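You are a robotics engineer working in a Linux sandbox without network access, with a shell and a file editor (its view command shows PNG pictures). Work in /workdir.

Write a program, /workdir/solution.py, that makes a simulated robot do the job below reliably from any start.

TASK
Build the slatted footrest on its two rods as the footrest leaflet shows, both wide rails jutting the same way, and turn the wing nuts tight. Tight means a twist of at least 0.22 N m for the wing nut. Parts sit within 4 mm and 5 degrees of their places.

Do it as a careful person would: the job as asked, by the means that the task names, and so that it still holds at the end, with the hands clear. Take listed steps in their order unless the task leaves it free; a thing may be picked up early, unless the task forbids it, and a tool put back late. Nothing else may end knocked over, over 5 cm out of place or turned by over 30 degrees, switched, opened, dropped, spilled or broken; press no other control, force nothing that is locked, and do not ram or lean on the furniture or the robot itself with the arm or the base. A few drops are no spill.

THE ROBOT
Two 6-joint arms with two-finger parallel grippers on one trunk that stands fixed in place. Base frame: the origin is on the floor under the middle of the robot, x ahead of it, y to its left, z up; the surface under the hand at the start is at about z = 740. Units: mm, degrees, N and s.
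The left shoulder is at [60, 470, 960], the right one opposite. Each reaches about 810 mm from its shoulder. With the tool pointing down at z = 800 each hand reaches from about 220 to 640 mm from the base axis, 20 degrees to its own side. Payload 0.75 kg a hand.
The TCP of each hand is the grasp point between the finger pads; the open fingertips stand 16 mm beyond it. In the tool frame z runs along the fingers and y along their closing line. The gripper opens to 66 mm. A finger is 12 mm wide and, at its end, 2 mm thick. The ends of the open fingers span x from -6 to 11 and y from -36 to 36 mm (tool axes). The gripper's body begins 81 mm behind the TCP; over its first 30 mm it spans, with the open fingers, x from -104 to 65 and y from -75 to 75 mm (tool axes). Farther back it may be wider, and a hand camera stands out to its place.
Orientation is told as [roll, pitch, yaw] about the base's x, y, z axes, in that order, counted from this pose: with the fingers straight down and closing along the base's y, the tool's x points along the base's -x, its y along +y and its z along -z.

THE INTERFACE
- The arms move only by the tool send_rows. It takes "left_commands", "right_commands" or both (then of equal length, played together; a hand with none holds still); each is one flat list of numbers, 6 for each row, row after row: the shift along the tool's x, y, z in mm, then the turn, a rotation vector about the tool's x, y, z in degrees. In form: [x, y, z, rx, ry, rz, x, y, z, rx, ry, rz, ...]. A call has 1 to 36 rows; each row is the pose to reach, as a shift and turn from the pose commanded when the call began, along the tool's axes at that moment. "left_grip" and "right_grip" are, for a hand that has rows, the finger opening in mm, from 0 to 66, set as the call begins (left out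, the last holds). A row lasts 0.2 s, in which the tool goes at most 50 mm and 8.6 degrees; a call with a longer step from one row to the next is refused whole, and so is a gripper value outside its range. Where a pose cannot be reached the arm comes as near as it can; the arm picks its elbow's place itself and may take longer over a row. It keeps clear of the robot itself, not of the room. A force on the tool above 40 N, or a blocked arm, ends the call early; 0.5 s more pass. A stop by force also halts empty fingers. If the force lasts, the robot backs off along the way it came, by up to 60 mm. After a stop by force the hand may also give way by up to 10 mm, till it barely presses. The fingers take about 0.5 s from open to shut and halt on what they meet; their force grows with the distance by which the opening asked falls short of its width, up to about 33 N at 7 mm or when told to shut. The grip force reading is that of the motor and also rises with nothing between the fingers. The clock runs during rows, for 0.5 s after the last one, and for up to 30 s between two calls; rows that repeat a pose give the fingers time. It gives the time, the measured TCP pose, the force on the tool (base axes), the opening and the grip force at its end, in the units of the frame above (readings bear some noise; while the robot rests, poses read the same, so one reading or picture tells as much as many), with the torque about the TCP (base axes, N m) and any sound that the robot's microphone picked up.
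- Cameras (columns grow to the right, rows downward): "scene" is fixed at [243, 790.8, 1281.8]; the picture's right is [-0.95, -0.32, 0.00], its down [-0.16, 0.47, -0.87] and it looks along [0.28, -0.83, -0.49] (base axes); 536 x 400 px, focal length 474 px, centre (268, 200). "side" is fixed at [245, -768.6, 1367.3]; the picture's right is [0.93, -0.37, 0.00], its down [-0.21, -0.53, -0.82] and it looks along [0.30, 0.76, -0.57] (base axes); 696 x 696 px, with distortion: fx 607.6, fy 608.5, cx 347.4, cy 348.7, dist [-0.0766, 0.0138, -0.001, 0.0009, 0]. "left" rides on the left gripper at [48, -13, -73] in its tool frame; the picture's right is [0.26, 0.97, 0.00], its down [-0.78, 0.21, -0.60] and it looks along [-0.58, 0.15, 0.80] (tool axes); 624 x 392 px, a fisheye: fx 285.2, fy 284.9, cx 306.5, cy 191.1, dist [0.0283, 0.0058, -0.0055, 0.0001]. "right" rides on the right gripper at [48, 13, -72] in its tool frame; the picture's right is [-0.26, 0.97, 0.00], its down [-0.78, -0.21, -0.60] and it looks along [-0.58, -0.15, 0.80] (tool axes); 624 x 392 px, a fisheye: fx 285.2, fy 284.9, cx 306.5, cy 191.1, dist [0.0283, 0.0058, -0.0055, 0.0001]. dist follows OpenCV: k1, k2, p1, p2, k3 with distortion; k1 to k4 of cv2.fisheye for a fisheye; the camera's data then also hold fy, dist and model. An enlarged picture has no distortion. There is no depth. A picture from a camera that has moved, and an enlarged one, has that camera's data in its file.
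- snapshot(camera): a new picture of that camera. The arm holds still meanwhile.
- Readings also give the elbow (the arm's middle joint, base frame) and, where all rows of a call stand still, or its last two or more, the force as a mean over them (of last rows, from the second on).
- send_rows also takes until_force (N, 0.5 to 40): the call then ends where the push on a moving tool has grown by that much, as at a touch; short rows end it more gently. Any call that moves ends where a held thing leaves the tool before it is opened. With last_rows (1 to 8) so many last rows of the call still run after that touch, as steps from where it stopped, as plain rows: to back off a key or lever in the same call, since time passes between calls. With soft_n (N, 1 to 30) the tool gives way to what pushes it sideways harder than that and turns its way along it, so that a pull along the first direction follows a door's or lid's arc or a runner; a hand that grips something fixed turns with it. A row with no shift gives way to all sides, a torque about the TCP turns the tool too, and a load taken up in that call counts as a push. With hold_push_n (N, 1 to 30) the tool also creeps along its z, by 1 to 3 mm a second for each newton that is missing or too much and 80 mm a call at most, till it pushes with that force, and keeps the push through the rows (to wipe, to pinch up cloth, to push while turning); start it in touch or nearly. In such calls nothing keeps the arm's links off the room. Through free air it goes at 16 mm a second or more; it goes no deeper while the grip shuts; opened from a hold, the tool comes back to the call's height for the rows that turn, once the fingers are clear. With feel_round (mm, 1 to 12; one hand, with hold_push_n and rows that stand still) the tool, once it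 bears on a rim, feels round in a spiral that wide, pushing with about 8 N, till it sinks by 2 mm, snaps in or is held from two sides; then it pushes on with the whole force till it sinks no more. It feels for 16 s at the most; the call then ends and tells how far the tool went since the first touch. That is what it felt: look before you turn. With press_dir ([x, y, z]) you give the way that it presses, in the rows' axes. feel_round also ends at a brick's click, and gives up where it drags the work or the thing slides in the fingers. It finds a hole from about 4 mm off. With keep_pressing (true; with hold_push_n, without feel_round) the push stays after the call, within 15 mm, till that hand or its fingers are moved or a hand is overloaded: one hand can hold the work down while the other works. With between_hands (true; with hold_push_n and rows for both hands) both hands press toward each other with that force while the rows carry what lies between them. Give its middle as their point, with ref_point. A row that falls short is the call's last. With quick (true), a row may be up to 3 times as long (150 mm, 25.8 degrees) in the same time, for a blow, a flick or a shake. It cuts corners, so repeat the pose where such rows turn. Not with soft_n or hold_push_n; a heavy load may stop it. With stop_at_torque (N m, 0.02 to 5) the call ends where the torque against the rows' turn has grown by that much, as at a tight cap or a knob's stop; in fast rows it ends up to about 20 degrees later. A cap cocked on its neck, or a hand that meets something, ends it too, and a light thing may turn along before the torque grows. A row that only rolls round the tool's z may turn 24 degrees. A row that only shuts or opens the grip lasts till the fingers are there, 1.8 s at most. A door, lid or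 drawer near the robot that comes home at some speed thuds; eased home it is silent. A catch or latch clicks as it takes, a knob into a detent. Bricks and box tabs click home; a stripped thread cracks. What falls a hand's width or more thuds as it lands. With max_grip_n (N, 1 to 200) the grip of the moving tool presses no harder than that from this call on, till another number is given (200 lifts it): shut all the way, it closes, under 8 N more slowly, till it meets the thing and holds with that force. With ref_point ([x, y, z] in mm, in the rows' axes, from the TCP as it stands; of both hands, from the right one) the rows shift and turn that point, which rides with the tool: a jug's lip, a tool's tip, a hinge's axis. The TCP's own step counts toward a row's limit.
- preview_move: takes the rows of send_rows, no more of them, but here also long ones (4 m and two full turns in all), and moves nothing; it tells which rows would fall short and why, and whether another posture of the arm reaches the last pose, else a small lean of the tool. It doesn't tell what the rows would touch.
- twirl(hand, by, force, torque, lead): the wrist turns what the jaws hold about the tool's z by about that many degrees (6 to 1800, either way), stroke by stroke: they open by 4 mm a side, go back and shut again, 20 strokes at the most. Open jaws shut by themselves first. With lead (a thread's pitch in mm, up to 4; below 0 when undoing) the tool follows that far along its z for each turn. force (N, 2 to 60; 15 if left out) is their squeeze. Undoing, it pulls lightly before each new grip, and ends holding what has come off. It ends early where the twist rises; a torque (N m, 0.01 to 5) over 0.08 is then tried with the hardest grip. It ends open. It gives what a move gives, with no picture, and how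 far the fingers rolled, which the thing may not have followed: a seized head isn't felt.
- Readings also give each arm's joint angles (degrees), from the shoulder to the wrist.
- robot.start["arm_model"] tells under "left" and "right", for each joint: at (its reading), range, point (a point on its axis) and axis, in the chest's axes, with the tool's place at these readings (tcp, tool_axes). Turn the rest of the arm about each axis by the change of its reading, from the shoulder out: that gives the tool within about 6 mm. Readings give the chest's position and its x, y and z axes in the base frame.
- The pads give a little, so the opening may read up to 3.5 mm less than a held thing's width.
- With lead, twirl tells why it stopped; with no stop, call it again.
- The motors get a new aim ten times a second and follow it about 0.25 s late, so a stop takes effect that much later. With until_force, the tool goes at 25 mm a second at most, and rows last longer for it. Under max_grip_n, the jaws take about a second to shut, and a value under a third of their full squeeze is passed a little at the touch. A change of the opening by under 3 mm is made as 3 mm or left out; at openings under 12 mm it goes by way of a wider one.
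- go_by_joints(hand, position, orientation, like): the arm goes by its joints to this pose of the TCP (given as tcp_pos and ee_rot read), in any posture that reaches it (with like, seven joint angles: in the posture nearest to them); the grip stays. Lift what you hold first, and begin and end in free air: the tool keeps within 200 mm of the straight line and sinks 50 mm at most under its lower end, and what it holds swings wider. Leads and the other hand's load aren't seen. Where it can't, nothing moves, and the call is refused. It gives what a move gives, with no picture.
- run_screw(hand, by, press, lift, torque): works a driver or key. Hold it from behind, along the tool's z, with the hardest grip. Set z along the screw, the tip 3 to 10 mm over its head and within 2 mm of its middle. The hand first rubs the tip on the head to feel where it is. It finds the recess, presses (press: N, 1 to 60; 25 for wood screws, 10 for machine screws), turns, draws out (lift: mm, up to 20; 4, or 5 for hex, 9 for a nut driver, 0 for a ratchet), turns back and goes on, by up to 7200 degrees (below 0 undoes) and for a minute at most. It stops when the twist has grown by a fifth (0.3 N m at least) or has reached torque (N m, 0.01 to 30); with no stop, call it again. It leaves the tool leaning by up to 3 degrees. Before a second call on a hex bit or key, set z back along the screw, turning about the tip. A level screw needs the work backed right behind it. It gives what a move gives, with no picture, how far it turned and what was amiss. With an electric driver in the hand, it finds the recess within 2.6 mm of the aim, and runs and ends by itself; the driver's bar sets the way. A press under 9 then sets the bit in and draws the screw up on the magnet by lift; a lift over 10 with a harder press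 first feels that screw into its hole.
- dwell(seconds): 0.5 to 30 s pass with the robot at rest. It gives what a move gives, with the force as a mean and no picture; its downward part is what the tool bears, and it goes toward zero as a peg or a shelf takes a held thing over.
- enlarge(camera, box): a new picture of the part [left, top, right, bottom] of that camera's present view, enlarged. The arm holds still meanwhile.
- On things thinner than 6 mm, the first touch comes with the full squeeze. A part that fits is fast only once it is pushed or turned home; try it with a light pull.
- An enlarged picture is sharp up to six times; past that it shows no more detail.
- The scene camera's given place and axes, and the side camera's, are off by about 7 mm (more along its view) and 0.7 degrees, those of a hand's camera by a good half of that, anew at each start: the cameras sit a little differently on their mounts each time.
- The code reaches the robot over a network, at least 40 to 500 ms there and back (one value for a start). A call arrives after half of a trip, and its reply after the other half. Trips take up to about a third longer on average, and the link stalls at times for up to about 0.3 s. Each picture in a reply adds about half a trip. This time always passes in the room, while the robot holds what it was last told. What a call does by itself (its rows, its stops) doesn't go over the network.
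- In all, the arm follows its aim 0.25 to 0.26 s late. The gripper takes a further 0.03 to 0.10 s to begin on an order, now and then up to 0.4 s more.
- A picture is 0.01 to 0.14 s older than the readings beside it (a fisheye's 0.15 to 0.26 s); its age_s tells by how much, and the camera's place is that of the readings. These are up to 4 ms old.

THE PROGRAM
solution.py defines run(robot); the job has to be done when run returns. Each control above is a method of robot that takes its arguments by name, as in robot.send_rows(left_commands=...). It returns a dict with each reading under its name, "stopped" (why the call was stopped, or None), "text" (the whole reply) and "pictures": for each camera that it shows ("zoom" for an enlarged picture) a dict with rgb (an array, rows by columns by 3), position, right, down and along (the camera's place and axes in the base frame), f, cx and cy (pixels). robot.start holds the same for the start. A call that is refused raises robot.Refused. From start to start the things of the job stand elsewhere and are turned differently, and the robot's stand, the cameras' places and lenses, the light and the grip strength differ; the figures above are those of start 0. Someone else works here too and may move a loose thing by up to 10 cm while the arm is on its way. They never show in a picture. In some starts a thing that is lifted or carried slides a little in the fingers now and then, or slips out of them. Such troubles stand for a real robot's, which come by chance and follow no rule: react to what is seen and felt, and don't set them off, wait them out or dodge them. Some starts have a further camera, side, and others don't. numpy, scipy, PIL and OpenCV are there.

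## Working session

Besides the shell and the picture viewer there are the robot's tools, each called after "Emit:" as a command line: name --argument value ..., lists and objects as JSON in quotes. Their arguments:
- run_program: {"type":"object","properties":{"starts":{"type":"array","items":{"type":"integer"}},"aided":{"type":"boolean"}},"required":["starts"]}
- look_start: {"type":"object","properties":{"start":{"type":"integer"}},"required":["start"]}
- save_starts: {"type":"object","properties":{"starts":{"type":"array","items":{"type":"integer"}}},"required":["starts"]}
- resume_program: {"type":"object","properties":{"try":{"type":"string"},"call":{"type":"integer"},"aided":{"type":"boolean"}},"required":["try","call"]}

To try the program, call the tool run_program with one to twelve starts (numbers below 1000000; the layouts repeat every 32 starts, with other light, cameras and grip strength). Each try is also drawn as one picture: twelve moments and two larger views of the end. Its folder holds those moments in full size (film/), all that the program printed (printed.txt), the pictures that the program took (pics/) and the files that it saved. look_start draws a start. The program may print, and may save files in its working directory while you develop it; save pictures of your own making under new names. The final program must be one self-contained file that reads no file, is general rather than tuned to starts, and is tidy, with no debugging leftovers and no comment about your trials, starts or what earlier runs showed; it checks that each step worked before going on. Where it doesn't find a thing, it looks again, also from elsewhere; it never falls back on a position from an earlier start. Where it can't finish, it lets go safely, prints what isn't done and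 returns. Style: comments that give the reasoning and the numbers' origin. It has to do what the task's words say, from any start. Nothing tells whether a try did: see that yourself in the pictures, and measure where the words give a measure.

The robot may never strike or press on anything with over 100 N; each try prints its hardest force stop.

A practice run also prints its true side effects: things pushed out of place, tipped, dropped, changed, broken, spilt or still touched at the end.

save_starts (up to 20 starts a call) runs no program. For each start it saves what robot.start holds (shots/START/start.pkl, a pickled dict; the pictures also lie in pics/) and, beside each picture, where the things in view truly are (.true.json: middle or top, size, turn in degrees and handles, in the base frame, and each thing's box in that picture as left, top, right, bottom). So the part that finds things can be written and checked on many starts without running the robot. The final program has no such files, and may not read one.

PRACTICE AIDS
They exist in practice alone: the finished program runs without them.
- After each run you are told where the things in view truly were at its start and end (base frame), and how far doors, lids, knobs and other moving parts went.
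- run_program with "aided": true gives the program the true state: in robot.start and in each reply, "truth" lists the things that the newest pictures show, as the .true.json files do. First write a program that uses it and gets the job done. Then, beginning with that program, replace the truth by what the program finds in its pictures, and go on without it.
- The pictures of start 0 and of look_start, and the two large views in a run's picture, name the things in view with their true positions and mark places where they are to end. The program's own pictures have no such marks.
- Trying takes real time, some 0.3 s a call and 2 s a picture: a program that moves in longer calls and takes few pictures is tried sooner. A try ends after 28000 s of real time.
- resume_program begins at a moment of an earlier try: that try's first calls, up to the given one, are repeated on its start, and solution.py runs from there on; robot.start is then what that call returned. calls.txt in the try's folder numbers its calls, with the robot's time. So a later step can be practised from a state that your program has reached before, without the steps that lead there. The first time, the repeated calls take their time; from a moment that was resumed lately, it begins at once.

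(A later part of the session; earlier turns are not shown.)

```bash
cd /workdir; for d in runs/039_start*; do echo "== $d"; grep -E "Trouble|Mishap" $d/log.txt | cut -c1-130; done; grep -E "found|CHECK" runs/039_start115/log.txt | cut -c1-400
```

```text
== runs/039_start114
531 966s Mishap the jaws shut to 11.0 mm on the wing nut
597 1086s Mishap the jaws shut to 19.0 mm on the wing nut
== runs/039_start115
114 177s Trouble the spacer is not where it was seen
358 571s Trouble the slat is not where it was seen
422 659s Trouble the slat is not where it was seen
486 747s Trouble the slat is not where it was seen
550 834s Trouble the slat is not where it was seen
614 917s Trouble the slat is not where it was seen
678 1000s Trouble the slat is not where it was seen
742 1082s Trouble the slat is not where it was seen
== runs/039_start116
724 1141s Trouble the jaws shut to 0.0 mm on the wing nut
789 1226s Trouble the jaws shut to 4.3 mm on the wing nut
854 1311s Trouble the jaws shut to 2.9 mm on the wing nut
919 1398s Trouble the jaws shut to 0.4 mm on the wing nut
984 1484s Trouble the jaws shut to 0.0 mm on the wing nut
1049 1571s Trouble the jaws shut to 5.0 mm on the wing nut
1052 1573s Trouble a move was stopped in row 1 (left hand): the force on the tool passed its limit at 47 N (the readings are from 
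== runs/039_start117
284 491s Trouble the slat is not where it was seen
== runs/039_start118
128 217s Trouble the slat is not where it was seen
590 965s Mishap the jaws shut to 19.1 mm on the wing nut
694 1136s Mishap the jaws shut to 18.9 mm on the wing nut
== runs/039_start119
990 1486s Trouble the right hand did not get where it was sent
1018 1527s Trouble the right hand did not get where it was sent
== runs/039_start120
625 1116s Mishap the jaws shut to 12.0 mm on the wing nut
== runs/039_start121
54 80s Trouble the spacer is not where it was seen
== runs/039_start122
602 1069s Mishap the jaws shut to 23.2 mm on the wing nut
773 1324s Trouble a move was stopped in row 6 (left hand): the held thing left the tool; the commanded pose is now the measured on
== runs/039_start123
898 1456s Mishap a move was stopped in row 1 (right hand): the held thing left the tool; the commanded pose is now the measured on
913 1479s Mishap a move was stopped in row 2 (right hand): the held thing left the tool; the commanded pose is now the measured on
== runs/039_start124
196 322s Trouble a move was stopped in row 6 (left hand): the held thing left the tool; the commanded pose is now the measured one
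413 657s Trouble no room for the fingers round the tipped spacer
470 715s Trouble no room for the fingers round the tipped spacer
527 790s Trouble no room for the fingers round the tipped spacer
585 865s Trouble no room for the fingers round the tipped spacer
1127 1728s Mishap the jaws shut to 18.0 mm on the wing nut
1296 1981s Trouble the right hand did not get where it was sent
1323 2023s Trouble the right hand did not get where it was sent
1351 2067s Trouble the right hand did not get where it was sent
== runs/039_start125
654 1014s Mishap the jaws shut to 19.2 mm on the wing nut
803 1227s Mishap the jaws shut to 11.5 mm on the wing nut
51 45s found [('scer', 462, 334, 0), ('scer', 482, 233, 0), ('scer', 562, 371, 0), ('scer', 596, 305, 0), ('scer', 606, 234, 0), ('scer', 691, 139, 0), ('slat', 508, -238, 2), ('slat', 582, -171, -2), ('wail', 625, -334, -5), ('wnut', 381, 299, 87), ('wnut', 386, 207, 122)]
51 45s found [('scer', 459, 335, 0), ('scer', 480, 234, 0), ('scer', 559, 373, 0), ('scer', 594, 306, 0), ('scer', 604, 236, 0), ('scer', 689, 141, 0), ('slat', 506, -237, 2), ('slat', 580, -170, -2), ('wail', 624, -333, -5), ('wnut', 378, 299, 87), ('wnut', 383, 207, 122)]
51 45s CHECKPOINT s0
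95 143s CHECKPOINT s1
171 236s found [('scer', 325, -13, 0), ('scer', 459, 335, 0), ('scer', 559, 373, 0), ('scer', 594, 306, 0), ('scer', 689, 141, 0), ('slat', 506, -237, 2), ('slat', 580, -170, -2), ('wail', 624, -333, -5), ('wnut', 378, 299, 85), ('wnut', 384, 208, 122)]
220 345s CHECKPOINT s2
278 433s CHECKPOINT s3
310 492s CHECKPOINT s4
355 566s CHECKPOINT s5
419 637s found [('scer', 325, -13, 0), ('scer', 559, 373, 0), ('slat', 580, -170, -2), ('wail', 624, -333, -5), ('wnut', 378, 299, 85), ('wnut', 383, 207, 122)]
483 725s found [('scer', 325, -13, 0), ('scer', 559, 373, 0), ('slat', 580, -170, -2), ('wail', 624, -333, -5), ('wnut', 378, 299, 86), ('wnut', 382, 207, 122)]
547 813s found [('scer', 325, -13, 0), ('scer', 559, 373, 0), ('slat', 580, -170, -2), ('wail', 624, -333, -5), ('wnut', 378, 299, 86), ('wnut', 383, 207, 122)]
611 900s found [('scer', 325, -13, 0), ('scer', 559, 373, 0), ('slat', 580, -170, -2), ('wail', 624, -333, -5), ('wnut', 377, 299, 82), ('wnut', 382, 207, 122)]
675 983s found [('scer', 324, -13, 0), ('scer', 559, 373, 0), ('slat', 580, -170, -2), ('wail', 624, -333, -5), ('wnut', 378, 299, 86), ('wnut', 383, 207, 122)]
739 1065s found [('scer', 325, -13, 0), ('scer', 559, 373, 0), ('slat', 580, -170, -2), ('wail', 624, -333, -5), ('wnut', 379, 300, 88), ('wnut', 382, 207, 122)]
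746 1090s CHECKPOINT s6
```

```bash
cd /workdir; ls; wc -l src/*.py; ls runs | tail -20; ls runs/039_start115 | head -50
```

```text
ba.py
ba0.pkl
ba1.pkl
ba2.pkl
final.py
fit2.py
fit3.py
fitm.py
geo.py
grid.py
lay.py
lib.py
lv.py
mk.sh
mont.py
pics
runs
shots
solution.py
src
start0
t1.py
t10.py
t11.py
t12.py
t13.py
t14.py
t15.py
t2.py
t3.py
t4.py
t5.py
t6.py
t7.py
t8.py
t9.py
t_cal.py
t_plan.py
t_sv.py
tab.py
v
   61 src/a_base.py
  128 src/b_arm.py
  208 src/c_view.py
  133 src/d_parts.py
   71 src/dev.py
   85 src/e_fit.py
  179 src/e_fit2.py
  108 src/f_plan.py
  136 src/g_rig.py
  272 src/h_job.py
  229 src/i_thread.py
  121 src/j_nuts.py
   25 src/kin.py
   10 src/z_run.py
 1766 total
034_start13
034_start4
034_start5
034_start6
035_start12
036_start13
037_start13
038_start7
039_start114
039_start115
039_start116
039_start117
039_start118
039_start119
039_start120
039_start121
039_start122
039_start123
039_start124
039_start125
L0054_hover.jpg
L0060_load.jpg
L0063_load.jpg
L0069_hover.jpg
L0075_load.jpg
L0079_load.jpg
L0080_rod.jpg
L0083_load.jpg
L0084_rod.jpg
L0088_load.jpg
L0094_mounted.jpg
L0098_hover.jpg
L0104_load.jpg
L0107_load.jpg
L0114_hover.jpg
L0121_mounted.jpg
L0174_hover.jpg
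L0180_load.jpg
L0183_load.jpg
L0190_hover.jpg
L0196_load.jpg
L0200_load.jpg
L0201_rod.jpg
L0204_load.jpg
L0205_rod.jpg
L0213_load.jpg
L0219_mounted.jpg
L0223_hover.jpg
L0229_load.jpg
L0232_load.jpg
L0239_hover.jpg
L0240_hover.jpg
L0246_load.jpg
L0247_load.jpg
L0251_load.jpg
L0252_rod.jpg
L0253_load.jpg
L0254_rod.jpg
L0257_load.jpg
L0258_rod.jpg
L0259_load.jpg
L0260_rod.jpg
L0266_load.jpg
L0267_load.jpg
L0273_mounted.jpg
L0276_mounted.jpg
L0281_hover.jpg
L0287_load.jpg
L0291_load.jpg
L0292_rod.jpg
```

```bash
cd /workdir; cat src/a_base.py src/b_arm.py
```

```text
import copy
import functools
import itertools

import cv2
import numpy as np
from scipy import ndimage, sparse
from scipy.optimize import least_squares
from scipy.spatial.transform import Rotation

UP = np.array([0.0, 0.0, 1.0])
TOOL_DOWN = np.diag([-1.0, 1.0, -1.0])   # the tool's axes at orientation [0, 0, 0]
TABLE = 740.0                            # the surface's height, as the task gives it
WORK_AREA = np.array([[230, -470], [880, 465]])   # the part of the table between the shoulders that is searched


class Trouble(Exception):
    """A step did not work; the text says what was seen."""


def turn(rotvec):
    """Rotation matrices from rotation vectors in degrees."""
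    return Rotation.from_rotvec(rotvec, degrees=True).as_matrix()


def turn_of(matrix):
    """Rotation vectors in degrees from rotation matrices."""
    return Rotation.from_matrix(matrix).as_rotvec(degrees=True)


def heading(azimuth):
    return np.array([np.cos(np.radians(azimuth)), np.sin(np.radians(azimuth)), 0.0])


def azimuth_of(v):
    return np.degrees(np.arctan2(v[1], v[0]))


def wrap(angle, period=360.0):
    return (angle + period / 2) % period - period / 2


def unit(v):
    return v / np.linalg.norm(v, axis=-1, keepdims=True)


def stance(azimuth, lean, roll=0.0):
    """Tool axes with the fingers leaning from straight down toward the azimuth, then rolled about themselves.

    Without roll the jaws close level, across the azimuth, and the hand's camera is on the lower side."""
    return turn([0, 0, azimuth]) @ turn([0, -lean, 0]) @ TOOL_DOWN @ turn([0, 0, roll])


def skew(v):
    out = np.zeros(v.shape + (3,))
    out[..., 2, 1], out[..., 0, 2], out[..., 1, 0] = v[..., 0], v[..., 1], v[..., 2]
    return out - np.swapaxes(out, -1, -2)


def within(points, area):
    return ((points[..., :2] > area[0]) & (points[..., :2] < area[1])).all(-1)


# ---------------------------------------------------------------------------------------------------------------
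# The arms. Joint angles q are always as the motors read them; `errors` turns them into true poses.
# ---------------------------------------------------------------------------------------------------------------
JOINTS = [0, 1, 3, 4, 5, 6]   # the third of the seven listed joints is a dummy with no range
# How the soft joints fall short of their aims, from the shoulder to the wrist, measured on this type of arm.
DRAG = np.array([0.15, 0.8, 0.4, 0.15, 0.2, 0.3])          # degrees by which a moving joint stays behind
BREAKAWAY = np.array([0.33, 1.5, 0.55, 0.33, 0.35, 0.6])   # degrees of lead that a resting joint needs to start
SAG = np.array([0.0, 0.165, 0.17, 0.0, 0.0, 0.0])          # degrees for each N m that the arm's weight exerts
LINK_MASSES = (0.8, 0.32, 0.41, 0.12, 0.6)                 # kg, from the upper arm to the hand; they match that sag


class Arm:
    """One arm's geometry, its last readings and what it was last told."""

    def __init__(self, start, side):
        model = start["arm_model"][side]
        chest, axes = np.array(start["chest position"]), np.array(start["chest axes"])
        self.side = side
        self.at = np.array(model["at"])[JOINTS]
        self.limits = np.array(model["range"])[JOINTS]
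        self.points = np.array(model["point"])[JOINTS] @ axes + chest
        self.axes = unit(np.array(model["axis"])[JOINTS] @ axes)
        self.tcp0 = np.array(model["tcp"]) @ axes + chest
        self.tool0 = Rotation.from_matrix((np.array(model["tool_axes"]) @ axes).T).as_matrix()
        self.shoulder = self.points[1]
        self.sense = np.sign(self.axes[5] @ self.tool0[:, 2])   # the two arms' last joints count opposite ways
        self.hand_length = np.linalg.norm(self.tcp0 - self.points[4])
        picture = start["pictures"][side]
        self.eye = self.tool0.T @ (picture["position"] - self.tcp0)   # the camera, in the tool's frame
        self.eye_axes = self.tool0.T @ camera_axes(picture)
        # Six joint offsets, the camera's shift and turn on its mount, and the stand's height and two tilts.
        self.errors = np.zeros(15)
        self.read(start)
        self.goal = self.q.copy()   # where the joints are meant to be
        self.aim = self.q.copy()    # what the motors are told so that they get there

    def chain(self, q):
        """For rows of joint angles: the tool's places and axes as they would be read, the joints' axes and points."""
        q = np.atleast_2d(q)
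        R, t = np.tile(np.eye(3), (len(q), 1, 1)), np.zeros((len(q), 3))
        axes, points = [], []
        for axis, point, angle in zip(self.axes, self.points, np.radians(q - self.at).T):
            axes.append(R @ axis)
            points.append(R @ point + t)
            K = skew(axis)
            R = R @ (np.eye(3) + np.sin(angle)[:, None, None] * K + (1 - np.cos(angle))[:, None, None] * (K @ K))
            t = points[-1] - R @ point
        return R @ self.tcp0 + t, R @ self.tool0, np.stack(axes, 1), np.stack(points, 1)

    def jacobian(self, q):
        """The tool's pose, and its shift (mm) and turn (degrees) for one degree of each joint."""
        p, R, axes, points = (a[0] for a in self.chain(q))
        return p, R, np.r_[np.radians(np.cross(axes, p - points).T), axes.T]

    def fit_joints(self, p, R, seed):
        """Joint angles near the seed at which the tool is read to have this pose."""
        q = np.array(seed, float)
        for _ in range(40):
            p_now, R_now, J = self.jacobian(q)
            step = np.linalg.solve(J.T @ J + 1e-4 * np.eye(6), J.T @ np.r_[p - p_now, turn_of(R @ R_now.T)])
            q += step * min(1.0, 10 / (np.abs(step).max() + 1e-9))
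            if np.abs(step).max() < 1e-3:
                break
        return q

    def true_poses(self, q, errors):
        p, R = self.chain(q + errors[:6])[:2]
        tilt = turn([*errors[13:], 0])
        return p @ tilt.T + errors[12] * UP, tilt @ R

    def pose(self, q=None):
        """The tool's true place and axes, now or at other joint angles."""
        return tuple(a[0] for a in self.true_poses(self.q if q is None else q, self.errors))

    def astray(self):
        """Sag and the intended touches leave a hand up to 15 mm off. Farther off, the commanded pose is in doubt."""
        return np.linalg.norm(self.pose()[0] - self.pose(self.goal)[0]) > 25

    def solve(self, p, R, seed):
        """Joint angles for a true pose, or for the nearest one that doesn't stretch the arm straight (606 mm)."""
        back = turn([*self.errors[13:], 0]).T
        p, R = back @ (p - self.errors[12] * UP), back @ R
        wrist = p - self.hand_length * R[:, 2] - self.shoulder
        p = p - unit(wrist) * max(0.0, np.linalg.norm(wrist) - 602)
        return self.fit_joints(p, R, seed + self.errors[:6]) - self.errors[:6]

    def allows(self, q):
        """Within the joints' ranges, and on the near side of the straight wrist, which rows can't steer through."""
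        in_range = ((q > self.limits[:, 0]) & (q < self.limits[:, 1])).all()
        return in_range and (q[..., 4] > 5).all() and (abs(q[..., 3]) < 130).all()

    def cameras(self, q, errors=None):
        """The camera's true places and axes for rows of joint angles."""
        errors = self.errors if errors is None else errors
        p, R = self.true_poses(q, errors)
        return p + R @ (self.eye + errors[6:9]), R @ turn(errors[9:12]) @ self.eye_axes

    def joints_of(self, picture):
        """The joint angles from which a picture's camera data were reckoned."""
        R = camera_axes(picture) @ self.eye_axes.T
        return self.fit_joints(picture["position"] - R @ self.eye, R, self.q)

    def read(self, reply):
        # Joint angles come rounded to 0.1 degrees, a millimetre at the hand; the tool's pose refines them.
        q = np.array(reply[self.side + "_joint angles"])[JOINTS]
        p, R, J = self.jacobian(q)
        told = Rotation.from_euler("xyz", reply[self.side + "_ee_rot"], degrees=True).as_matrix() @ TOOL_DOWN
        miss = np.r_[reply[self.side + "_tcp_pos"] - p, turn_of(told @ R.T)]
        self.q = q + np.linalg.solve(J.T @ J + np.eye(6), J.T @ miss)
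        self.gap = reply[self.side + "_finger_gap"]
        self.torque = np.array(reply[self.side + "_torque"])

    def bias(self, q):
        """For rows of joint angles: what to add to the aims to make up for the sag."""
        p, R, axes, points = self.chain(q)
        middles = [0.3 * points[:, 1] + 0.7 * points[:, 2], (points[:, 2] + points[:, 3]) / 2,
                   (points[:, 3] + points[:, 4]) / 2, (points[:, 4] + points[:, 5]) / 2, p - 100 * R[:, :, 2]]
        torques = np.zeros((len(p), 6))
        for link, (mass, middle) in enumerate(zip(LINK_MASSES, middles), 2):
            lever = (middle[:, None] - points[:, :link]) / 1000
            torques[:, :link] += (np.cross(lever, -9.81 * mass * UP) * axes[:, :link]).sum(2)
        return -SAG * torques


def camera_axes(picture):
    return Rotation.from_matrix(np.c_[picture["right"], picture["down"], picture["along"]]).as_matrix()
```

```bash
cd /workdir; cat src/h_job.py
```

```text
# ---------------------------------------------------------------------------------------------------------------
# Handling the parts on the table
# ---------------------------------------------------------------------------------------------------------------
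# x, y, z, azimuth, lean and roll of the left hand; the right one mirrors it. The poses cover the work area from
# above the rods, and swing every joint far enough for its offset to show.
SURVEY = [(330, 300, 1000, -20, -15, 0), (450, 330, 960, -15, -20, 0), (450, 200, 960, -35, -10, 0),
          (540, 190, 960, -30, 20, 0), (560, 200, 960, -30, 25, 75), (580, 250, 960, -25, 30, 150),
          (480, 250, 1050, -25, 0, 100), (380, 190, 960, -75, 15, 0), (420, 300, 960, 20, 10, 0),
          (480, 300, 960, -20, 0, -75), (520, 330, 960, -20, 10, -150), (330, 220, 960, -40, -10, -40)]
PARKED = (330, 380, 960, -20, 10, 0)
HOVER = 45.0   # the hand looks at a part from this height; the fingertips then pass over everything that lies flat


def mirrored(arm, x, y, z, azimuth, lean, roll):
    side = np.sign(arm.shoulder[1])
    return np.array([x, side * y, z], float), stance(side * azimuth, lean, side * roll)


def opening_for(shape):
    """Enough to clear the part by some millimetres on each side, and no more, since neighbours may lie close."""
    return min(66.0, shape.width + (10 if shape.is_bar else 16))


class Bench(Rig):
    """The robot together with what it knows of the things on the table."""

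    def __init__(self, robot):
        super().__init__(robot)
        self.base, self.rods, self.clutter = None, {}, np.zeros((0, 3))
        self.stack, self.loose = [], []       # the parts on the rods, the base rail first, and those on the table
        self.loads, self.origins = {}, {}     # for each hand: what it holds, in its frame, and as it lay

    def survey(self, attempt):
        """Pictures of the work area; each further attempt takes them from other places."""
        shift = (25 * heading(135 * attempt) + 12 * UP) * (attempt > 0)
        views = []
        for pose in SURVEY:
            self.move({arm: [mirrored(arm, *pose[:3] + shift, *pose[3:])] for arm in self.arms},
                      {arm: 12 for arm in self.arms})   # nearly shut, the fingers hide least
            views += [self.look(arm) for arm in self.arms]
        self.move({arm: [mirrored(arm, *PARKED)] for arm in self.arms})
        return views

    def find_all(self, views, may_be_tipped=False):
        if len(self.stack) <= 1:   # later the base rail is covered, and the rods are sighted for each part anyway
            found = find_base(views)
            if found is None:
                raise Trouble("the rail with the two rods was not found")
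            self.base, self.rods, self.stack = found[0], dict(zip(self.arms, found[1])), [found[0]]
        self.loose = find_loose(views, self.stack, may_be_tipped)
        self.clutter = self.clutter[distance(self.covers(), self.clutter) > 15]
        log('found', sorted((p.shape.name[0]+p.shape.name[-3:], *p.p[:2].round().astype(int).tolist(), round(p.yaw)) for p in self.loose))

    def get_bearings(self, attempt):
        """Calibrates the arms and finds everything."""
        for arm in self.arms:
            self.sync(arm)
        views = self.survey(attempt)
        sightings = matched_features(views)
        calibrate(views, self.arms, sightings, (80, 40, 20, 10, 5, 3, 2, 2))
        self.find_all(views)
        points = calibrate(views, self.arms, with_landmarks(sightings, views, self.parts()), (5, 3, 2))
        log('calibrated', len(points))
        # Whatever else stands up from the table, the leaflet above all, is known only by its features.
        self.clutter = points[points[:, 2] > TABLE + 6]
        self.find_all(views)

    def parts(self, but=None):
        return [part for part in (*self.stack, *self.rods.values(), *self.loose) if part is not but]

    def obstacles(self, but=None):
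        return np.concatenate([STAND, self.clutter, *(part.outline() for part in self.parts(but))])

    def covers(self, but=None):
        return [s for part in self.parts(but) for s in part.solids()]

    def travel(self, arm, pose, opening=None, shake=0):
        """Up, across and down. Takes the shortest way that leaves 30 mm of room, so loads are carried low."""
        start, obstacles = arm.pose(arm.goal), self.obstacles()
        load = self.loads[arm].solids() if arm in self.loads else ()
        middle = (start[0] + pose[0]) / 2
        outward = turn([0, 0, azimuth_of(middle - arm.shoulder) - facing(pose[1])]) @ pose[1]
        vias = [[]] + [[(np.array([x, y, middle[2]]), R)] for x in (middle[0], 400, 340)
                       for y, R in ((middle[1], outward), (start[0][1], start[1]))]
        lowest = max(start[0][2], pose[0][2])
        routes = []
        for height, via in itertools.product([lowest, *np.arange(lowest + 35, 990, 35)], vias):
            route = [start] + [raised(corner, height - corner[0][2]) for corner in (start, *via, pose)] + [pose]
            route = [b for a, b in zip(route, route[1:]) if np.linalg.norm(b[0] - a[0]) > 2 or b is pose]
            routes.append((len(between([start] + route, 10)) + (height - lowest) / 5 * bool(load), route))
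        best, best_cost = None, np.inf
        for cost, route in sorted(routes, key=lambda entry: entry[0]):
            if cost >= best_cost:
                break
            rooms = [clearance(arm, [step], max(arm.gap, opening or 0), obstacles, load)
                     for step in between([start] + route, 20)]
            cost += (np.clip(30 - np.array(rooms), 0, None) ** 2).sum() / 20
            if cost < best_cost and min(rooms) > 2:
                path = self.paths({arm: route}, 200)
                if arm.allows(path[arm]):
                    best, best_cost = path, cost
        if best is None:
            raise Trouble(f"no free way for the {arm.side} arm")
        self.follow(best, opening and {arm: opening}, shake)

    def carry(self, poses):
        """Takes a load to {arm: pose}. Two hands with a bar between them go up, across and down together."""
        if len(poses) == 1:
            return self.travel(*next(iter(poses.items())))
        routes = {arm: (arm.pose(arm.goal), pose) for arm, pose in poses.items()}
        self.move({arm: [raised(a, max(0, b[0][2] - a[0][2])), raised(b, max(0, a[0][2] - b[0][2])), b]
                   for arm, (a, b) in routes.items()}, speed=120)

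    def park(self, arm):
        self.travel(arm, mirrored(arm, *PARKED))

    def withdraw(self, arms):
        """Opens the jaws wherever they are, lifts them straight up and parks."""
        self.grip({arm: min(66, arm.gap + 14) for arm in arms})
        poses = {arm: arm.pose(arm.goal) for arm in arms}
        self.move({arm: [raised((p, R), np.clip(PARKED[2] - p[2], 0, 80))] for arm, (p, R) in poses.items()}, speed=80)
        for arm in arms:
            self.park(arm)

    def plan_grips(self, arms, part, lean=0):
        """Poses {arm: pose} for taking the part, and their cost; infinite where there is no room."""
        obstacles, poses, total = self.obstacles(part), {}, 0.0
        for arm in arms:
            choices = (grip_choices(arm, part, lean) if len(arms) == 1
                       else end_grip_choices(part, part.hole_near(arm.shoulder)))
            poses[arm], cost = best_grip(arm, choices, opening_for(part.shape), obstacles)
            total += cost
        return poses, total

    def look_before_gripping(self, arm, part, pose):
        """The part as the hand's own camera finds it; measured so, the calibration's errors drop out."""
        shape = part.shape
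        pivot = part.hole_near(pose[0] + 40 * heading(facing(pose[1]))) + (12 if shape.kind is NUT else LAYER) * UP
        view = self.look(arm) if shape.is_bar else self.look(arm, part.at(pivot), 45)
        fit = Fit(view, part, [5, 5, 2, 0, 0, shape.twist], pivot, covers=self.covers(part))
        # A bar that was pushed along itself still fits with its long edges; only its hole tells.
        hole = Fit(view, fit.part, [0.5, 0.5, 0.5, 0, 0, 0], pivot, 8) if shape.is_bar else fit
        log('hover', shape.name, fit.support, hole.support, fit.point - part.at(pivot), view, fit.part)
        if min(fit.support, hole.support + 0.2 * shape.is_bar) < shape.least_support:
            raise Trouble(f"the {shape.name} is not where it was seen")
        return fit.part

    def close_on(self, shape, poses, force=200):
        """From above, brings the open jaws to {arm: pose} and shuts them on a part."""
        self.move({arm: [raised(pose, 30)] for arm, pose in poses.items()}, shake=8)
        self.move({arm: [pose] for arm, pose in poses.items()}, speed=40)
        log('down', [arm.pose()[0] - poses[arm][0] for arm in poses])
        if shape.kind is NUT:
            # A descent ends up to 5 mm high, too much for so low a part. Nearly shut, the jaws slide down beside
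            # it until they rest on its flange, or on the table where it is tipped.
            self.grip({arm: shape.width + 4 for arm in poses})
            log('loose', [(arm.gap, arm.pose()[0] - poses[arm][0]) for arm in poses])
            self.plunge({arm: arm.pose()[0][2] - p[2] + 10 for arm, (p, R) in poses.items()})
            log('flange', [(arm.gap, arm.pose()[0] - poses[arm][0]) for arm in poses])
        self.grip({arm: 0 for arm in poses}, force)
        log('shut', [(arm.gap, arm.pose()[0] - poses[arm][0]) for arm in poses])
        for arm in poses:
            if not -4 < arm.gap - shape.width < 2:   # the pads give by up to 3.5 mm
                raise Trouble(f"the jaws shut to {arm.gap} mm on the {shape.name}")

    def pick(self, arms, part, lean=0):
        poses, cost = self.plan_grips(arms, part, lean)
        if cost == np.inf:
            raise Trouble(f"no room for the fingers round the {part.shape.name}")
        for arm in arms:
            self.travel(arm, raised(poses[arm], HOVER), opening_for(part.shape))
        seen = {arm: self.look_before_gripping(arm, part, poses[arm]) for arm in arms}
        for arm, (p, R) in poses.items():
            change = seen[arm].R @ part.R.T
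            poses[arm] = seen[arm].p + change @ (p - part.p), change @ R
        self.close_on(part.shape, poses)
        for arm in arms:
            self.loads[arm], self.origins[arm] = seen[arm].seen_from(*arm.pose()), seen[arm]
            self.loads[arm].p[1] *= part.shape.is_bar   # the jaws have drawn a small part to their middle
        self.loose.remove(part)
        self.move({arm: [raised(pose, HOVER)] for arm, pose in poses.items()}, speed=80)
        for arm in arms:
            self.check_load(arm)

    def check_load(self, arm):
        """Measures how the part sits in the hand."""
        load = self.loads[arm]
        p, R = arm.pose()
        pivot = (np.array([0, 0, 5.0]) - load.p) @ load.R * (1, 0, 0) * load.shape.is_bar + 10 * UP
        view = self.look(arm) if load.shape.is_bar else self.look(arm, load.carried(p, R).at(pivot), 40)
        pose = view.tools[arm]
        twist = load.shape.twist
        fit = Fit(view, load.carried(*pose), [3, 3, 3, 3, 3, twist], pivot)
        if fit.support < load.shape.least_support + 0.1:   # it may have slid or swung between the pads
            turns = [[0, angle, 0] for angle in range(-24, 25, 8)] + [[0, 0, 2.5 * twist], [0, 0, -2.5 * twist]]
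            swung = [load.carried(-PAD, np.eye(3)).carried(PAD, turn(change)) for change in turns]
            fit = max([fit] + [Fit(view, part.carried(*pose), [8, 8, 10, 4, 4, twist], pivot) for part in swung],
                      key=lambda fit: fit.support)
        log('load', load.shape.name, fit.support, fit.point - load.carried(*pose).at(pivot),
            turn_of(fit.part.R @ load.carried(*pose).R.T), 'up', fit.part.R[:, 2], 'in', fit.part.seen_from(*pose).at(pivot), arm.gap, view, fit.part)
        if fit.support < load.shape.least_support - 0.1:
            raise Trouble(f"the {load.shape.name} does not sit in the {arm.side} hand as it should")
        self.loads[arm] = fit.part.seen_from(*pose)
        if arm.gap < load.shape.width - 4.5:
            raise Trouble(f"the {load.shape.name} is slipping out of the {arm.side} hand")

    def holding(self, arm, part):
        """The pose in which the hand has its load where the given part is."""
        R = part.R @ self.loads[arm].R.T
        return part.p - R @ self.loads[arm].p, R

    def free_spot(self, arm, takers, lean, pitch=0):
        """Where to lay the load so that the takers can get it: near the middle, between the robot and the rail.

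        With a pitch, the load is set down turned by that much about the jaws' closing line."""
        load, obstacles = self.loads[arm], self.obstacles()
        shape = load.shape
        if shape is SPACER:
            yaws = [azimuth_of([380, 0, 0] - arm.shoulder) - facing(load.R.T)]
        elif isinstance(shape, Tipped):
            yaws = range(0, 360, 30)
        elif shape is RAIL:
            yaws = [self.base.yaw]
        else:   # a slat along the base rail, a nut with its wings across it
            yaws = [self.base.yaw + flip - 90 * (shape is NUT) for flip in (0, 180)]
        pitched = Part(shape, [0, 0, 0]).carried(0, turn([0, pitch, 0]))
        spots = [pitched.carried(np.array([x, y, TABLE - pitched.outline()[:, 2].min()]), turn([0, 0, yaw]))
                 for x in range(290, 471, 15) for y in range(-120, 81, 20) for yaw in yaws]

        def twist(spot):
            p, R = self.holding(arm, spot)
            return abs(wrap(facing(R) - azimuth_of(p - arm.shoulder)))

        for spot in sorted(spots, key=lambda spot: np.hypot(spot.p[0] - 400, spot.p[1]) + twist(spot) / 2):
            if (twist(spot) < 160 and distance(spot.solids(), obstacles).min() > 25
                    and best_grip(arm, [(0, self.holding(arm, spot))], opening_for(shape), obstacles)[1] < 8
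                    and self.plan_grips(takers, spot, lean)[1] < 22):
                return spot
        raise Trouble(f"no free spot for the {shape.name}")

    def lay_down(self, arm, spot):
        self.travel(arm, raised(self.holding(arm, spot), HOVER - 10))
        self.check_load(arm)
        pose = self.holding(arm, spot)
        self.move({arm: [raised(pose, -3)]}, speed=40)   # a little deeper, so that the table is sure to bear it
        part = self.loads.pop(arm).carried(*arm.pose())
        log('laid', part.p - spot.p, part.R[:, 2])
        self.loose.append(Part(part.shape, [*part.p[:2], TABLE], part.yaw))
        self.grip({arm: opening_for(part.shape)})
        self.move({arm: [raised(pose, HOVER)]}, speed=100)
        return self.loose[-1]

    def stand_up(self, part):
        """Takes a tipped part with the hand leaning one way and sets it down leaning the other way.

        The camera allows a lean of 42 degrees over the table, the housing opposite it 35. That leaves a nut 38
        degrees short of upright, and from within 55 it rocks onto its flange by itself."""
        costs = {arm: self.plan_grips([arm], part, 42)[1] for arm in self.arms}
        arm = min(costs, key=costs.get)
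        if costs[arm] >= 24:   # it doesn't lie right for the whole lean
            self.pick([arm], part, 42)
            part = self.lay_down(arm, self.free_spot(arm, [arm], 42))
        self.pick([arm], part, 42)
        fingers = self.loads[arm].R[2]   # their direction in the part's frame
        lean = np.degrees(np.arctan2(fingers[0], -fingers[2]))
        spot = self.free_spot(arm, [], 0, lean + np.copysign(35, lean))
        self.lay_down(arm, spot)
        body = part.shape.body.carried(spot.p, spot.R)
        self.loose[-1] = Part(body.shape, [*body.p[:2], TABLE], body.yaw)
        self.park(arm)
```

```bash
cd /workdir; cat src/i_thread.py src/j_nuts.py src/z_run.py
```

```text
# ---------------------------------------------------------------------------------------------------------------
# Putting parts on the rods
# ---------------------------------------------------------------------------------------------------------------
SIGHTING_HEIGHT = 30.0   # from here the hand's camera sees the rod below the part that it holds
ENTERED = 3.5            # a part that misses stops within 3 mm of the tip; one that enters goes 5 mm or more
NUT_DROP = 8.0           # a nut slips this far over the tip before its thread takes


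class Stacker(Bench):
    def hole(self, arm):
        """The lower end of the load's hole next to the hand, in the hand's frame."""
        return self.loads[arm].at(self.loads[arm].hole_near(np.zeros(3)))

    def over_rod(self, arm, height):
        """The pose in which the load is upright, with its hole that high above the tip of the arm's own rod."""
        load, tip = self.loads[arm], self.rods[arm].p
        if load.shape.is_bar:
            yaw = self.base.yaw + 180 * (abs(wrap(load.carried(*arm.pose()).yaw - self.base.yaw)) > 90)
        else:
            yaw = azimuth_of(tip - arm.shoulder) - facing(load.R.T)
        R = turn([0, 0, yaw]) @ load.R.T
        return tip + height * UP - R @ self.hole(arm), R

    def gap_to_rod(self, arm):
        """From the rod's tip to the load's hole."""
        p, R = arm.pose()
        return p + R @ self.hole(arm) - self.rods[arm].p

    def sight_rods(self, arms):
        """Finds the rods' tips from two places. The same cameras see the loads, so their errors drop out."""
        across = self.over_rod(arms[0], 0)[1][:, 1]
        fits = {arm: [] for arm in arms}
        step = 80 if len(arms) == 2 else 55   # far enough for the load to leave the tip in view
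        for aside in (-step * np.sign(across[0]) * across, np.zeros(3)):
            poses = {arm: self.over_rod(arm, SIGHTING_HEIGHT) for arm in arms}
            self.move({arm: [(p + aside, R)] for arm, (p, R) in poses.items()}, speed=120, shake=6)
            for arm in arms:
                self.check_load(arm)
                view = self.look(arm, self.rods[arm].p - 20 * UP, 35)
                covers = self.loads[arm].carried(*view.tools[arm]).solids(1.0) + self.covers(self.rods[arm])
                fit = Fit(view, self.rods[arm], [4, 4, 3, 0, 0, 0], covers=covers)
                log('rod', fit.support, fit.point - self.rods[arm].p, np.sqrt(np.diag(fit.spread))[:3], view, fit.part)
                fits[arm].append(fit)
        for arm in arms:
            if min(fit.support for fit in fits[arm]) < 0.45:
                raise Trouble(f"the {arm.side} rod is not where it was")
            # The rod's apparent width is a poor measure of its distance, so little is believed along each ray.
            rays = [unit(fit.point - fit.view.eye) for fit in fits[arm]]
            spreads = [fit.spread[:3, :3] + 0.02 * np.eye(3) + 25 * np.outer(ray, ray)
                       for fit, ray in zip(fits[arm], rays)]
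            tip = weighted_mean([fit.point for fit in fits[arm]], spreads)
            log('tip', tip, tip - self.rods[arm].p, [tip - fit.point for fit in fits[arm]])
            self.rods[arm].p = tip
        if len(arms) == 2:
            # Along a bar the two cameras face each other and err opposite ways. Holes and rods are equally far
            # apart, so the mean is right for both, and the arms don't pull against each other.
            along = self.base.R[:, 0]
            misfit = (self.gap_to_rod(arms[0]) - self.gap_to_rod(arms[1])) @ along * along / 2
            self.rods[arms[0]].p, self.rods[arms[1]].p = self.rods[arms[0]].p + misfit, self.rods[arms[1]].p - misfit

    def line_up(self, arms, waiting, tolerance):
        """Sets the holes just above the waiting arms' rods.

        Friction scatters each setting by 0.8 mm, so it is repeated, aiming off by the mean miss so far."""
        heights = np.array([4 if arm in waiting else -8 for arm in arms])
        misses, aim_off = [], np.zeros((len(arms), 3))
        for _ in range(8):
            poses = [self.over_rod(arm, height) for arm, height in zip(arms, heights)]
            self.move({arm: [(p + off, R)] for arm, (p, R), off in zip(arms, poses, aim_off)}, speed=60, shake=12)
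            gaps = np.array([self.gap_to_rod(arm) for arm in arms])
            for arm, gap in zip(arms, gaps):   # the plunge follows an arc about the shoulder
                reach = self.rods[arm].p - arm.shoulder
                gap[:2] += max(0, gap[2]) * reach[2] * reach[:2] / (reach[:2] @ reach[:2])
            log('set', *gaps)
            if all(np.linalg.norm(gap[:2]) < tolerance for arm, gap in zip(arms, gaps) if arm in waiting):
                return
            misses.append(gaps - heights[:, None] * UP - aim_off)
            aim_off = -np.sum(misses, 0) / (len(misses) + 1)

    def thread(self, arms):
        """Gets the rods into the load's holes. The chamfer of a rod catches a hole from 2 mm off."""
        for _ in range(4):
            self.sight_rods(arms)
            waiting = list(arms)
            for _ in range(2):
                self.line_up(arms, waiting, 0.7 if self.loads[arms[0]].shape is NUT else 1.2)
                self.plunge({arm: self.gap_to_rod(arm)[2] + 10 for arm in waiting})
                for arm in arms:
                    self.check_load(arm)
                log('plunged', [self.gap_to_rod(arm) for arm in arms])
                waiting = [arm for arm in arms if self.gap_to_rod(arm)[2] > -ENTERED]
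                if not waiting:
                    return
                self.move({arm: [self.over_rod(arm, 8 if arm in waiting else -8)] for arm in arms}, speed=60)
            self.move({arm: [self.over_rod(arm, SIGHTING_HEIGHT)] for arm in arms}, speed=60)
        raise Trouble(f"the {self.loads[arms[0]].shape.name} did not go on")

    def top_of(self, arm):
        """The height of the stack on this arm's rod."""
        rod = self.rods[arm].p
        layers = [part for part in self.stack if np.linalg.norm((part.at(part.hole_near(rod)) - rod)[:2]) < 30]
        return self.base.p[2] + LAYER * len(layers)

    def place_for(self, shape, arms):
        """The next part, where it comes to rest on these arms' rods."""
        tip = np.mean([self.rods[arm].p for arm in arms], 0)
        place = Part(shape, [*tip[:2], tip[2] - NUT_DROP if shape is NUT else self.top_of(arms[0])], self.base.yaw)
        place.p -= place.R @ shape.holes.mean(0)
        return place

    def slide_down(self, arms, place):
        """Takes the load down the rods until it rests or the hand nears a rod's tip, and lets go."""
        height = place.p[2] - self.rods[arms[0]].p[2] - 2
        obstacles = np.concatenate([rod.outline() for rod in self.rods.values()])
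        while height < -12 and min(clearance(arm, [self.over_rod(arm, height)], place.shape.width, obstacles)
                                   for arm in arms) < 8:
            height += 4
        self.move({arm: [self.over_rod(arm, height)] for arm in arms}, speed=40)
        log('slid', height, place.p[2] - self.rods[arms[0]].p[2], [self.gap_to_rod(arm) for arm in arms])
        above = {arm: [self.over_rod(arm, 25)] for arm in arms}
        self.loads.clear()
        self.grip({arm: min(66, place.shape.width + 16) for arm in arms})
        self.move(above, speed=100)

    def lift_of(self, place, arm):
        """How far above its place such a part sits on this arm's rod; None where none shows."""
        tip = self.rods[arm].p
        outward = azimuth_of(tip - arm.shoulder)
        self.travel(arm, (tip - 80 * heading(outward) + 55 * UP, stance(outward, 10)))
        if place.shape is NUT:
            return None if self.sight_nut(arm, place.p - 3 * UP) is None else 0.0
        pivot = place.hole_near(tip) + LAYER * UP
        view = self.look(arm, (place.at(pivot) + tip) / 2, 65)
        fit = Fit(view, place, [2, 2, 3, 0, 0, 0.5], pivot, 55, self.covers())
        if fit.support < 0.72:   # a bar that hangs is askew, by up to the 6 degrees that its holes allow
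            higher = [place.carried(lift * UP, np.eye(3)) for lift in np.arange(0, tip[2] - place.p[2] - 10, 5)]
            fit = max((Fit(view, part, [2, 2, 3, 3, 3, 0.5], pivot, 55, self.covers()) for part in higher),
                      key=lambda fit: fit.support)
        log('mounted', fit.support, fit.point - place.at(pivot), view, fit.part)
        return fit.point[2] - place.at(pivot)[2] if fit.support > 0.62 else None

    def press_down(self, place, arm, start, end):
        """Pushes a part down its rod with the fingertips, from one height above its place to another."""
        if place.shape.is_bar:
            pose = end_grip_choices(place, place.hole_near(arm.shoulder))[0][1]
        else:
            outward = azimuth_of(place.p - arm.shoulder)
            pose = grip_pose(place.p - 15 * heading(outward), stance(outward, 26))
        self.travel(arm, raised(pose, LAYER + start + 20), 12)
        self.move({arm: [raised(pose, LAYER + end - 6)]}, speed=30)
        self.move({arm: [(pose[0] + (self.rods[arm].p[2] + 30 - pose[0][2]) * UP, pose[1])]})

    def settle(self, place, arms):
        """Tells whether such a part is on these rods, and sees to it that it is down in its place."""
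        for _ in range(8):
            lifts = {arm: self.lift_of(place, arm) for arm in arms}
            if all(lift is None for lift in lifts.values()):
                return False
            if None not in lifts.values():
                high = max(lifts, key=lifts.get)
                if lifts[high] < 4:
                    return True
                # Askew, a bar wedges on the rods. Made level, it slides again.
                self.press_down(place, high, lifts[high], max(0.0, min(lifts.values()) - 8))
        raise Trouble(f"the {place.shape.name} is on the rods but not down in its place")

    def sight_nut(self, arm, point):
        """The nut that stands on the rod near this point, or None. Its wings may point anywhere."""
        view = self.look(arm, point + 12 * UP, 40)
        fit = max((Fit(view, Part(NUT, point, yaw), [2.5, 2.5, 4, 0, 0, 6], 10 * UP) for yaw in range(0, 180, 10)),
                  key=lambda fit: fit.support)
        log('nut', fit.support, fit.part.p, fit.part.yaw, view, fit.part)
        return fit.part if fit.support > NUT.least_support else None

    def fetch(self, shape, arms):
        """Gets a part of this kind into these hands, with the lean that they need at the rods."""
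        # Leaning outward adds reach, and lets the camera look under the load. The nut's short hub allows least.
        lean = {SPACER: 30, NUT: 18}.get(shape, 22)
        about = [part for part in self.loose if part.shape.kind is shape]
        if about and not any(part.shape is shape for part in about):
            self.stand_up(min(about, key=lambda part: np.linalg.norm(part.p - self.base.p)))
        offers = [(self.plan_grips([arm], part, lean)[1], part, arm)
                  for part in self.loose if part.shape is shape for arm in self.arms]
        if not offers:
            raise Trouble(f"no {shape.name} was found")
        # Spacers close to the rail go first: the growing stack would bar the way to them.
        _, part, giver = min(offers, key=lambda offer: (offer[0] == np.inf, offer[0] if shape is not SPACER else
                                                        distance(self.base.solids(), offer[1].p) + offer[0] / 4))
        poses, cost = self.plan_grips(arms, part, lean)
        if shape.is_bar:   # it has to lie as on the rods, and a wide rail to jut the same way as the base rail
            ready = cost < 25 and abs(wrap(part.yaw - self.base.yaw, 360 if shape is RAIL else 180)) < 10
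        else:
            ready = cost < np.inf and lean_of(poses[arms[0]][1]) > lean - 7
        if not ready:
            self.pick([giver], part, 6 if shape is NUT else lean)
            part = self.lay_down(giver, self.free_spot(giver, arms, lean))
            if giver not in arms:
                self.park(giver)
        self.pick(arms, part, lean)

    def put_on(self, place, arms):
        self.fetch(place.shape, arms)
        short = 80 * heading(0) * place.shape.is_bar   # where a bar is first sighted from
        self.carry({arm: (p - short, R) for arm in arms for p, R in [self.over_rod(arm, SIGHTING_HEIGHT)]})
        self.thread(arms)
        self.slide_down(arms, place)
        if not self.settle(place, arms):
            raise Trouble(f"the {place.shape.name} does not show on its rod")

    def let_go(self):
        """Frees and parks both hands. A load that is on the rods stays there; any other goes back where it lay."""
        self.loads = {arm: load for arm, load in self.loads.items() if arm.gap > 2}
        holding, empty = list(self.loads), [arm for arm in self.arms if arm not in self.loads]
        if empty:
            self.withdraw(empty)
        if not holding:
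            return
        gaps = np.array([self.gap_to_rod(arm) for arm in holding])
        at_rods = np.linalg.norm(gaps[:, :2], axis=1).min() < 20
        if not at_rods or gaps[:, 2].max() > -ENTERED:
            if at_rods:
                self.move({arm: [self.over_rod(arm, SIGHTING_HEIGHT)] for arm in holding}, speed=60)
            poses = {arm: self.holding(arm, self.origins[arm]) for arm in holding}
            self.carry({arm: raised(pose, HOVER) for arm, pose in poses.items()})
            self.move({arm: [raised(pose, -3)] for arm, pose in poses.items()}, speed=40)
        self.loads.clear()
        self.withdraw(holding)


# ---------------------------------------------------------------------------------------------------------------
# Turning the wing nuts, and the job as a whole
# ---------------------------------------------------------------------------------------------------------------
# A leaning hand wobbles as it rolls. Under the full squeeze it would rock the stack; under 10 N it loses the nut.
LIGHT_GRIP = 14
# Twists as the wrist's motor reads them (N m). Its own friction adds up to 0.17, so 0.6 leaves a wide margin over
# the 0.22 that is asked. A seated nut gains only 0.03 for each degree, so steps of some degrees are gentle.
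SEATED, TIGHT = 0.3, 0.6
ROLL_END = 170.0   # the last joint ends at 175 degrees

# The leaflet's order, from the base rail up.
ORDER = [SPACER, SLAT, SPACER, SLAT, SPACER, RAIL, NUT]
ATTEMPTS = 7


class Job(Stacker):
    def nut_grip(self, arm, nut):
        """The wings between the fingers, and the hand as upright as the arm's reach allows."""
        outward = azimuth_of(nut.p - arm.shoulder)
        for lean in range(4, 40):
            pose = grip_pose(nut.p, stance(outward, lean, wrap(outward - nut.yaw, 180)), NUT_GRIP_HEIGHT)
            if overreach(arm, *raised(pose, 20)) < 0:
                break
        return pose

    def twist(self, arm):
        return -arm.torque @ arm.pose()[1][:, 2]

    def turn_nut(self, arm, step, twist):
        """Rolls in steps until the wrist ends or meets this twist; tells whether it has met it."""
        while self.twist(arm) < twist and arm.sense * arm.aim[5] < ROLL_END - 1:
            self.roll(arm, min(arm.sense * arm.aim[5] + step, ROLL_END))
            log('twist', arm.sense * arm.q[5], arm.sense * (arm.aim[5] - arm.q[5]), self.twist(arm), arm.gap)
        return self.twist(arm) >= twist

    def tighten(self, arm, place):
        """Turns the nut down by half turns, looking at it before each new grip."""
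        outward = heading(azimuth_of(place.p - arm.shoulder))
        self.travel(arm, raised(self.nut_grip(arm, Part(NUT, place.p, azimuth_of(outward))), HOVER), opening_for(NUT))
        point, tight, aim_off, plays = place.p - 3 * UP, False, -1.5, []
        while len(plays) < 7 or plays[-7] - plays[-1] > 1:   # six half turns should bring it down by 3.7 mm
            nut = self.sight_nut(arm, point)
            if nut is None:
                raise Trouble(f"no wing nut shows on the {arm.side} rod")
            point, play = nut.p, nut.p[2] - self.top_of(arm)
            plays.append(play)
            log('play', play)
            if tight:
                if play > 2.5:
                    raise Trouble(f"the {arm.side} wing nut binds above the rail")
                return
            try:
                p, R = self.nut_grip(arm, nut)
                self.close_on(NUT, {arm: (p + aim_off * outward, R)}, LIGHT_GRIP)
                # The jaws centre the hand sideways only. Its miss along them is made up for at the next grip.
                aim_off -= 0.5 * ((arm.pose()[0] - p) @ outward + 1)
                if self.turn_nut(arm, 60 if play > 3 else 15, SEATED):
                    self.grip({arm: 0})
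                    tight = self.turn_nut(arm, 4, TIGHT)
            except Trouble as trouble:
                print(f"Gripping the nut anew: {trouble}")
                log('Mishap', str(trouble))
            # The fingers go back above the wings. Opened wide instead, the lower one would catch the rail's edge.
            self.grip({arm: opening_for(NUT)})
            self.plunge({arm: -40})
            self.roll(arm, 0)
        raise Trouble(f"the {arm.side} wing nut does not get tight")

    def count_parts(self, attempt):
        """A part that was overlooked could be run into. One that stays hidden may show when others are gone."""
        if len(self.loose) + len(self.stack) < sum(KIT.values()) and attempt < 3:
            raise Trouble("not all parts were found")

    def begin(self, attempt):
        self.get_bearings(attempt)
        self.count_parts(attempt)

    def mount(self, shape, arms, attempt):
        """After a failed attempt the part may be on its rod after all, or lie anywhere."""
        place = self.place_for(shape, arms)
        if not attempt:
            self.put_on(place, arms)
        elif not self.settle(place, arms):
            for arm in arms:
                self.park(arm)
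            self.find_all(self.survey(attempt), may_be_tipped=True)
            self.count_parts(attempt)
            self.put_on(place, arms)
        if shape is NUT:
            self.tighten(arms[0], self.place_for(shape, arms))
        for arm in arms:
            self.park(arm)
        self.stack.append(place)

    def steps(self):
        """Each step's name and what does it. Each arm serves the rod on its own side; a bar takes both."""
        steps = [("finding the parts", self.begin)]
        for shape in ORDER:
            for arms in [self.arms] if shape.is_bar else [[self.left], [self.right]]:
                rods = "both rods" if shape.is_bar else f"the {arms[0].side} rod"
                steps.append((f"a {shape.name} on {rods}", functools.partial(self.mount, shape, arms)))
        return steps

    def succeeds(self, action, *arguments):
        try:
            action(*arguments)
            return True
        except (Trouble, self.robot.Refused) as trouble:
            print(f"Trouble: {trouble}")
            log('Trouble', str(trouble))
            return False

    def persist(self, step):
        for attempt in range(ATTEMPTS):
            if self.succeeds(step, attempt):
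                return True
            if not any(self.succeeds(self.let_go) for _ in range(3)):
                break
        return False


def run(robot):
    job = Job(robot)
    steps = job.steps()
    for number, (name, step) in enumerate(steps):
        if not job.persist(step):
            print("Not done: " + "; ".join(name for name, _ in steps[number:]))
            return
    print("The footrest is built and both wing nuts are tight.")
```

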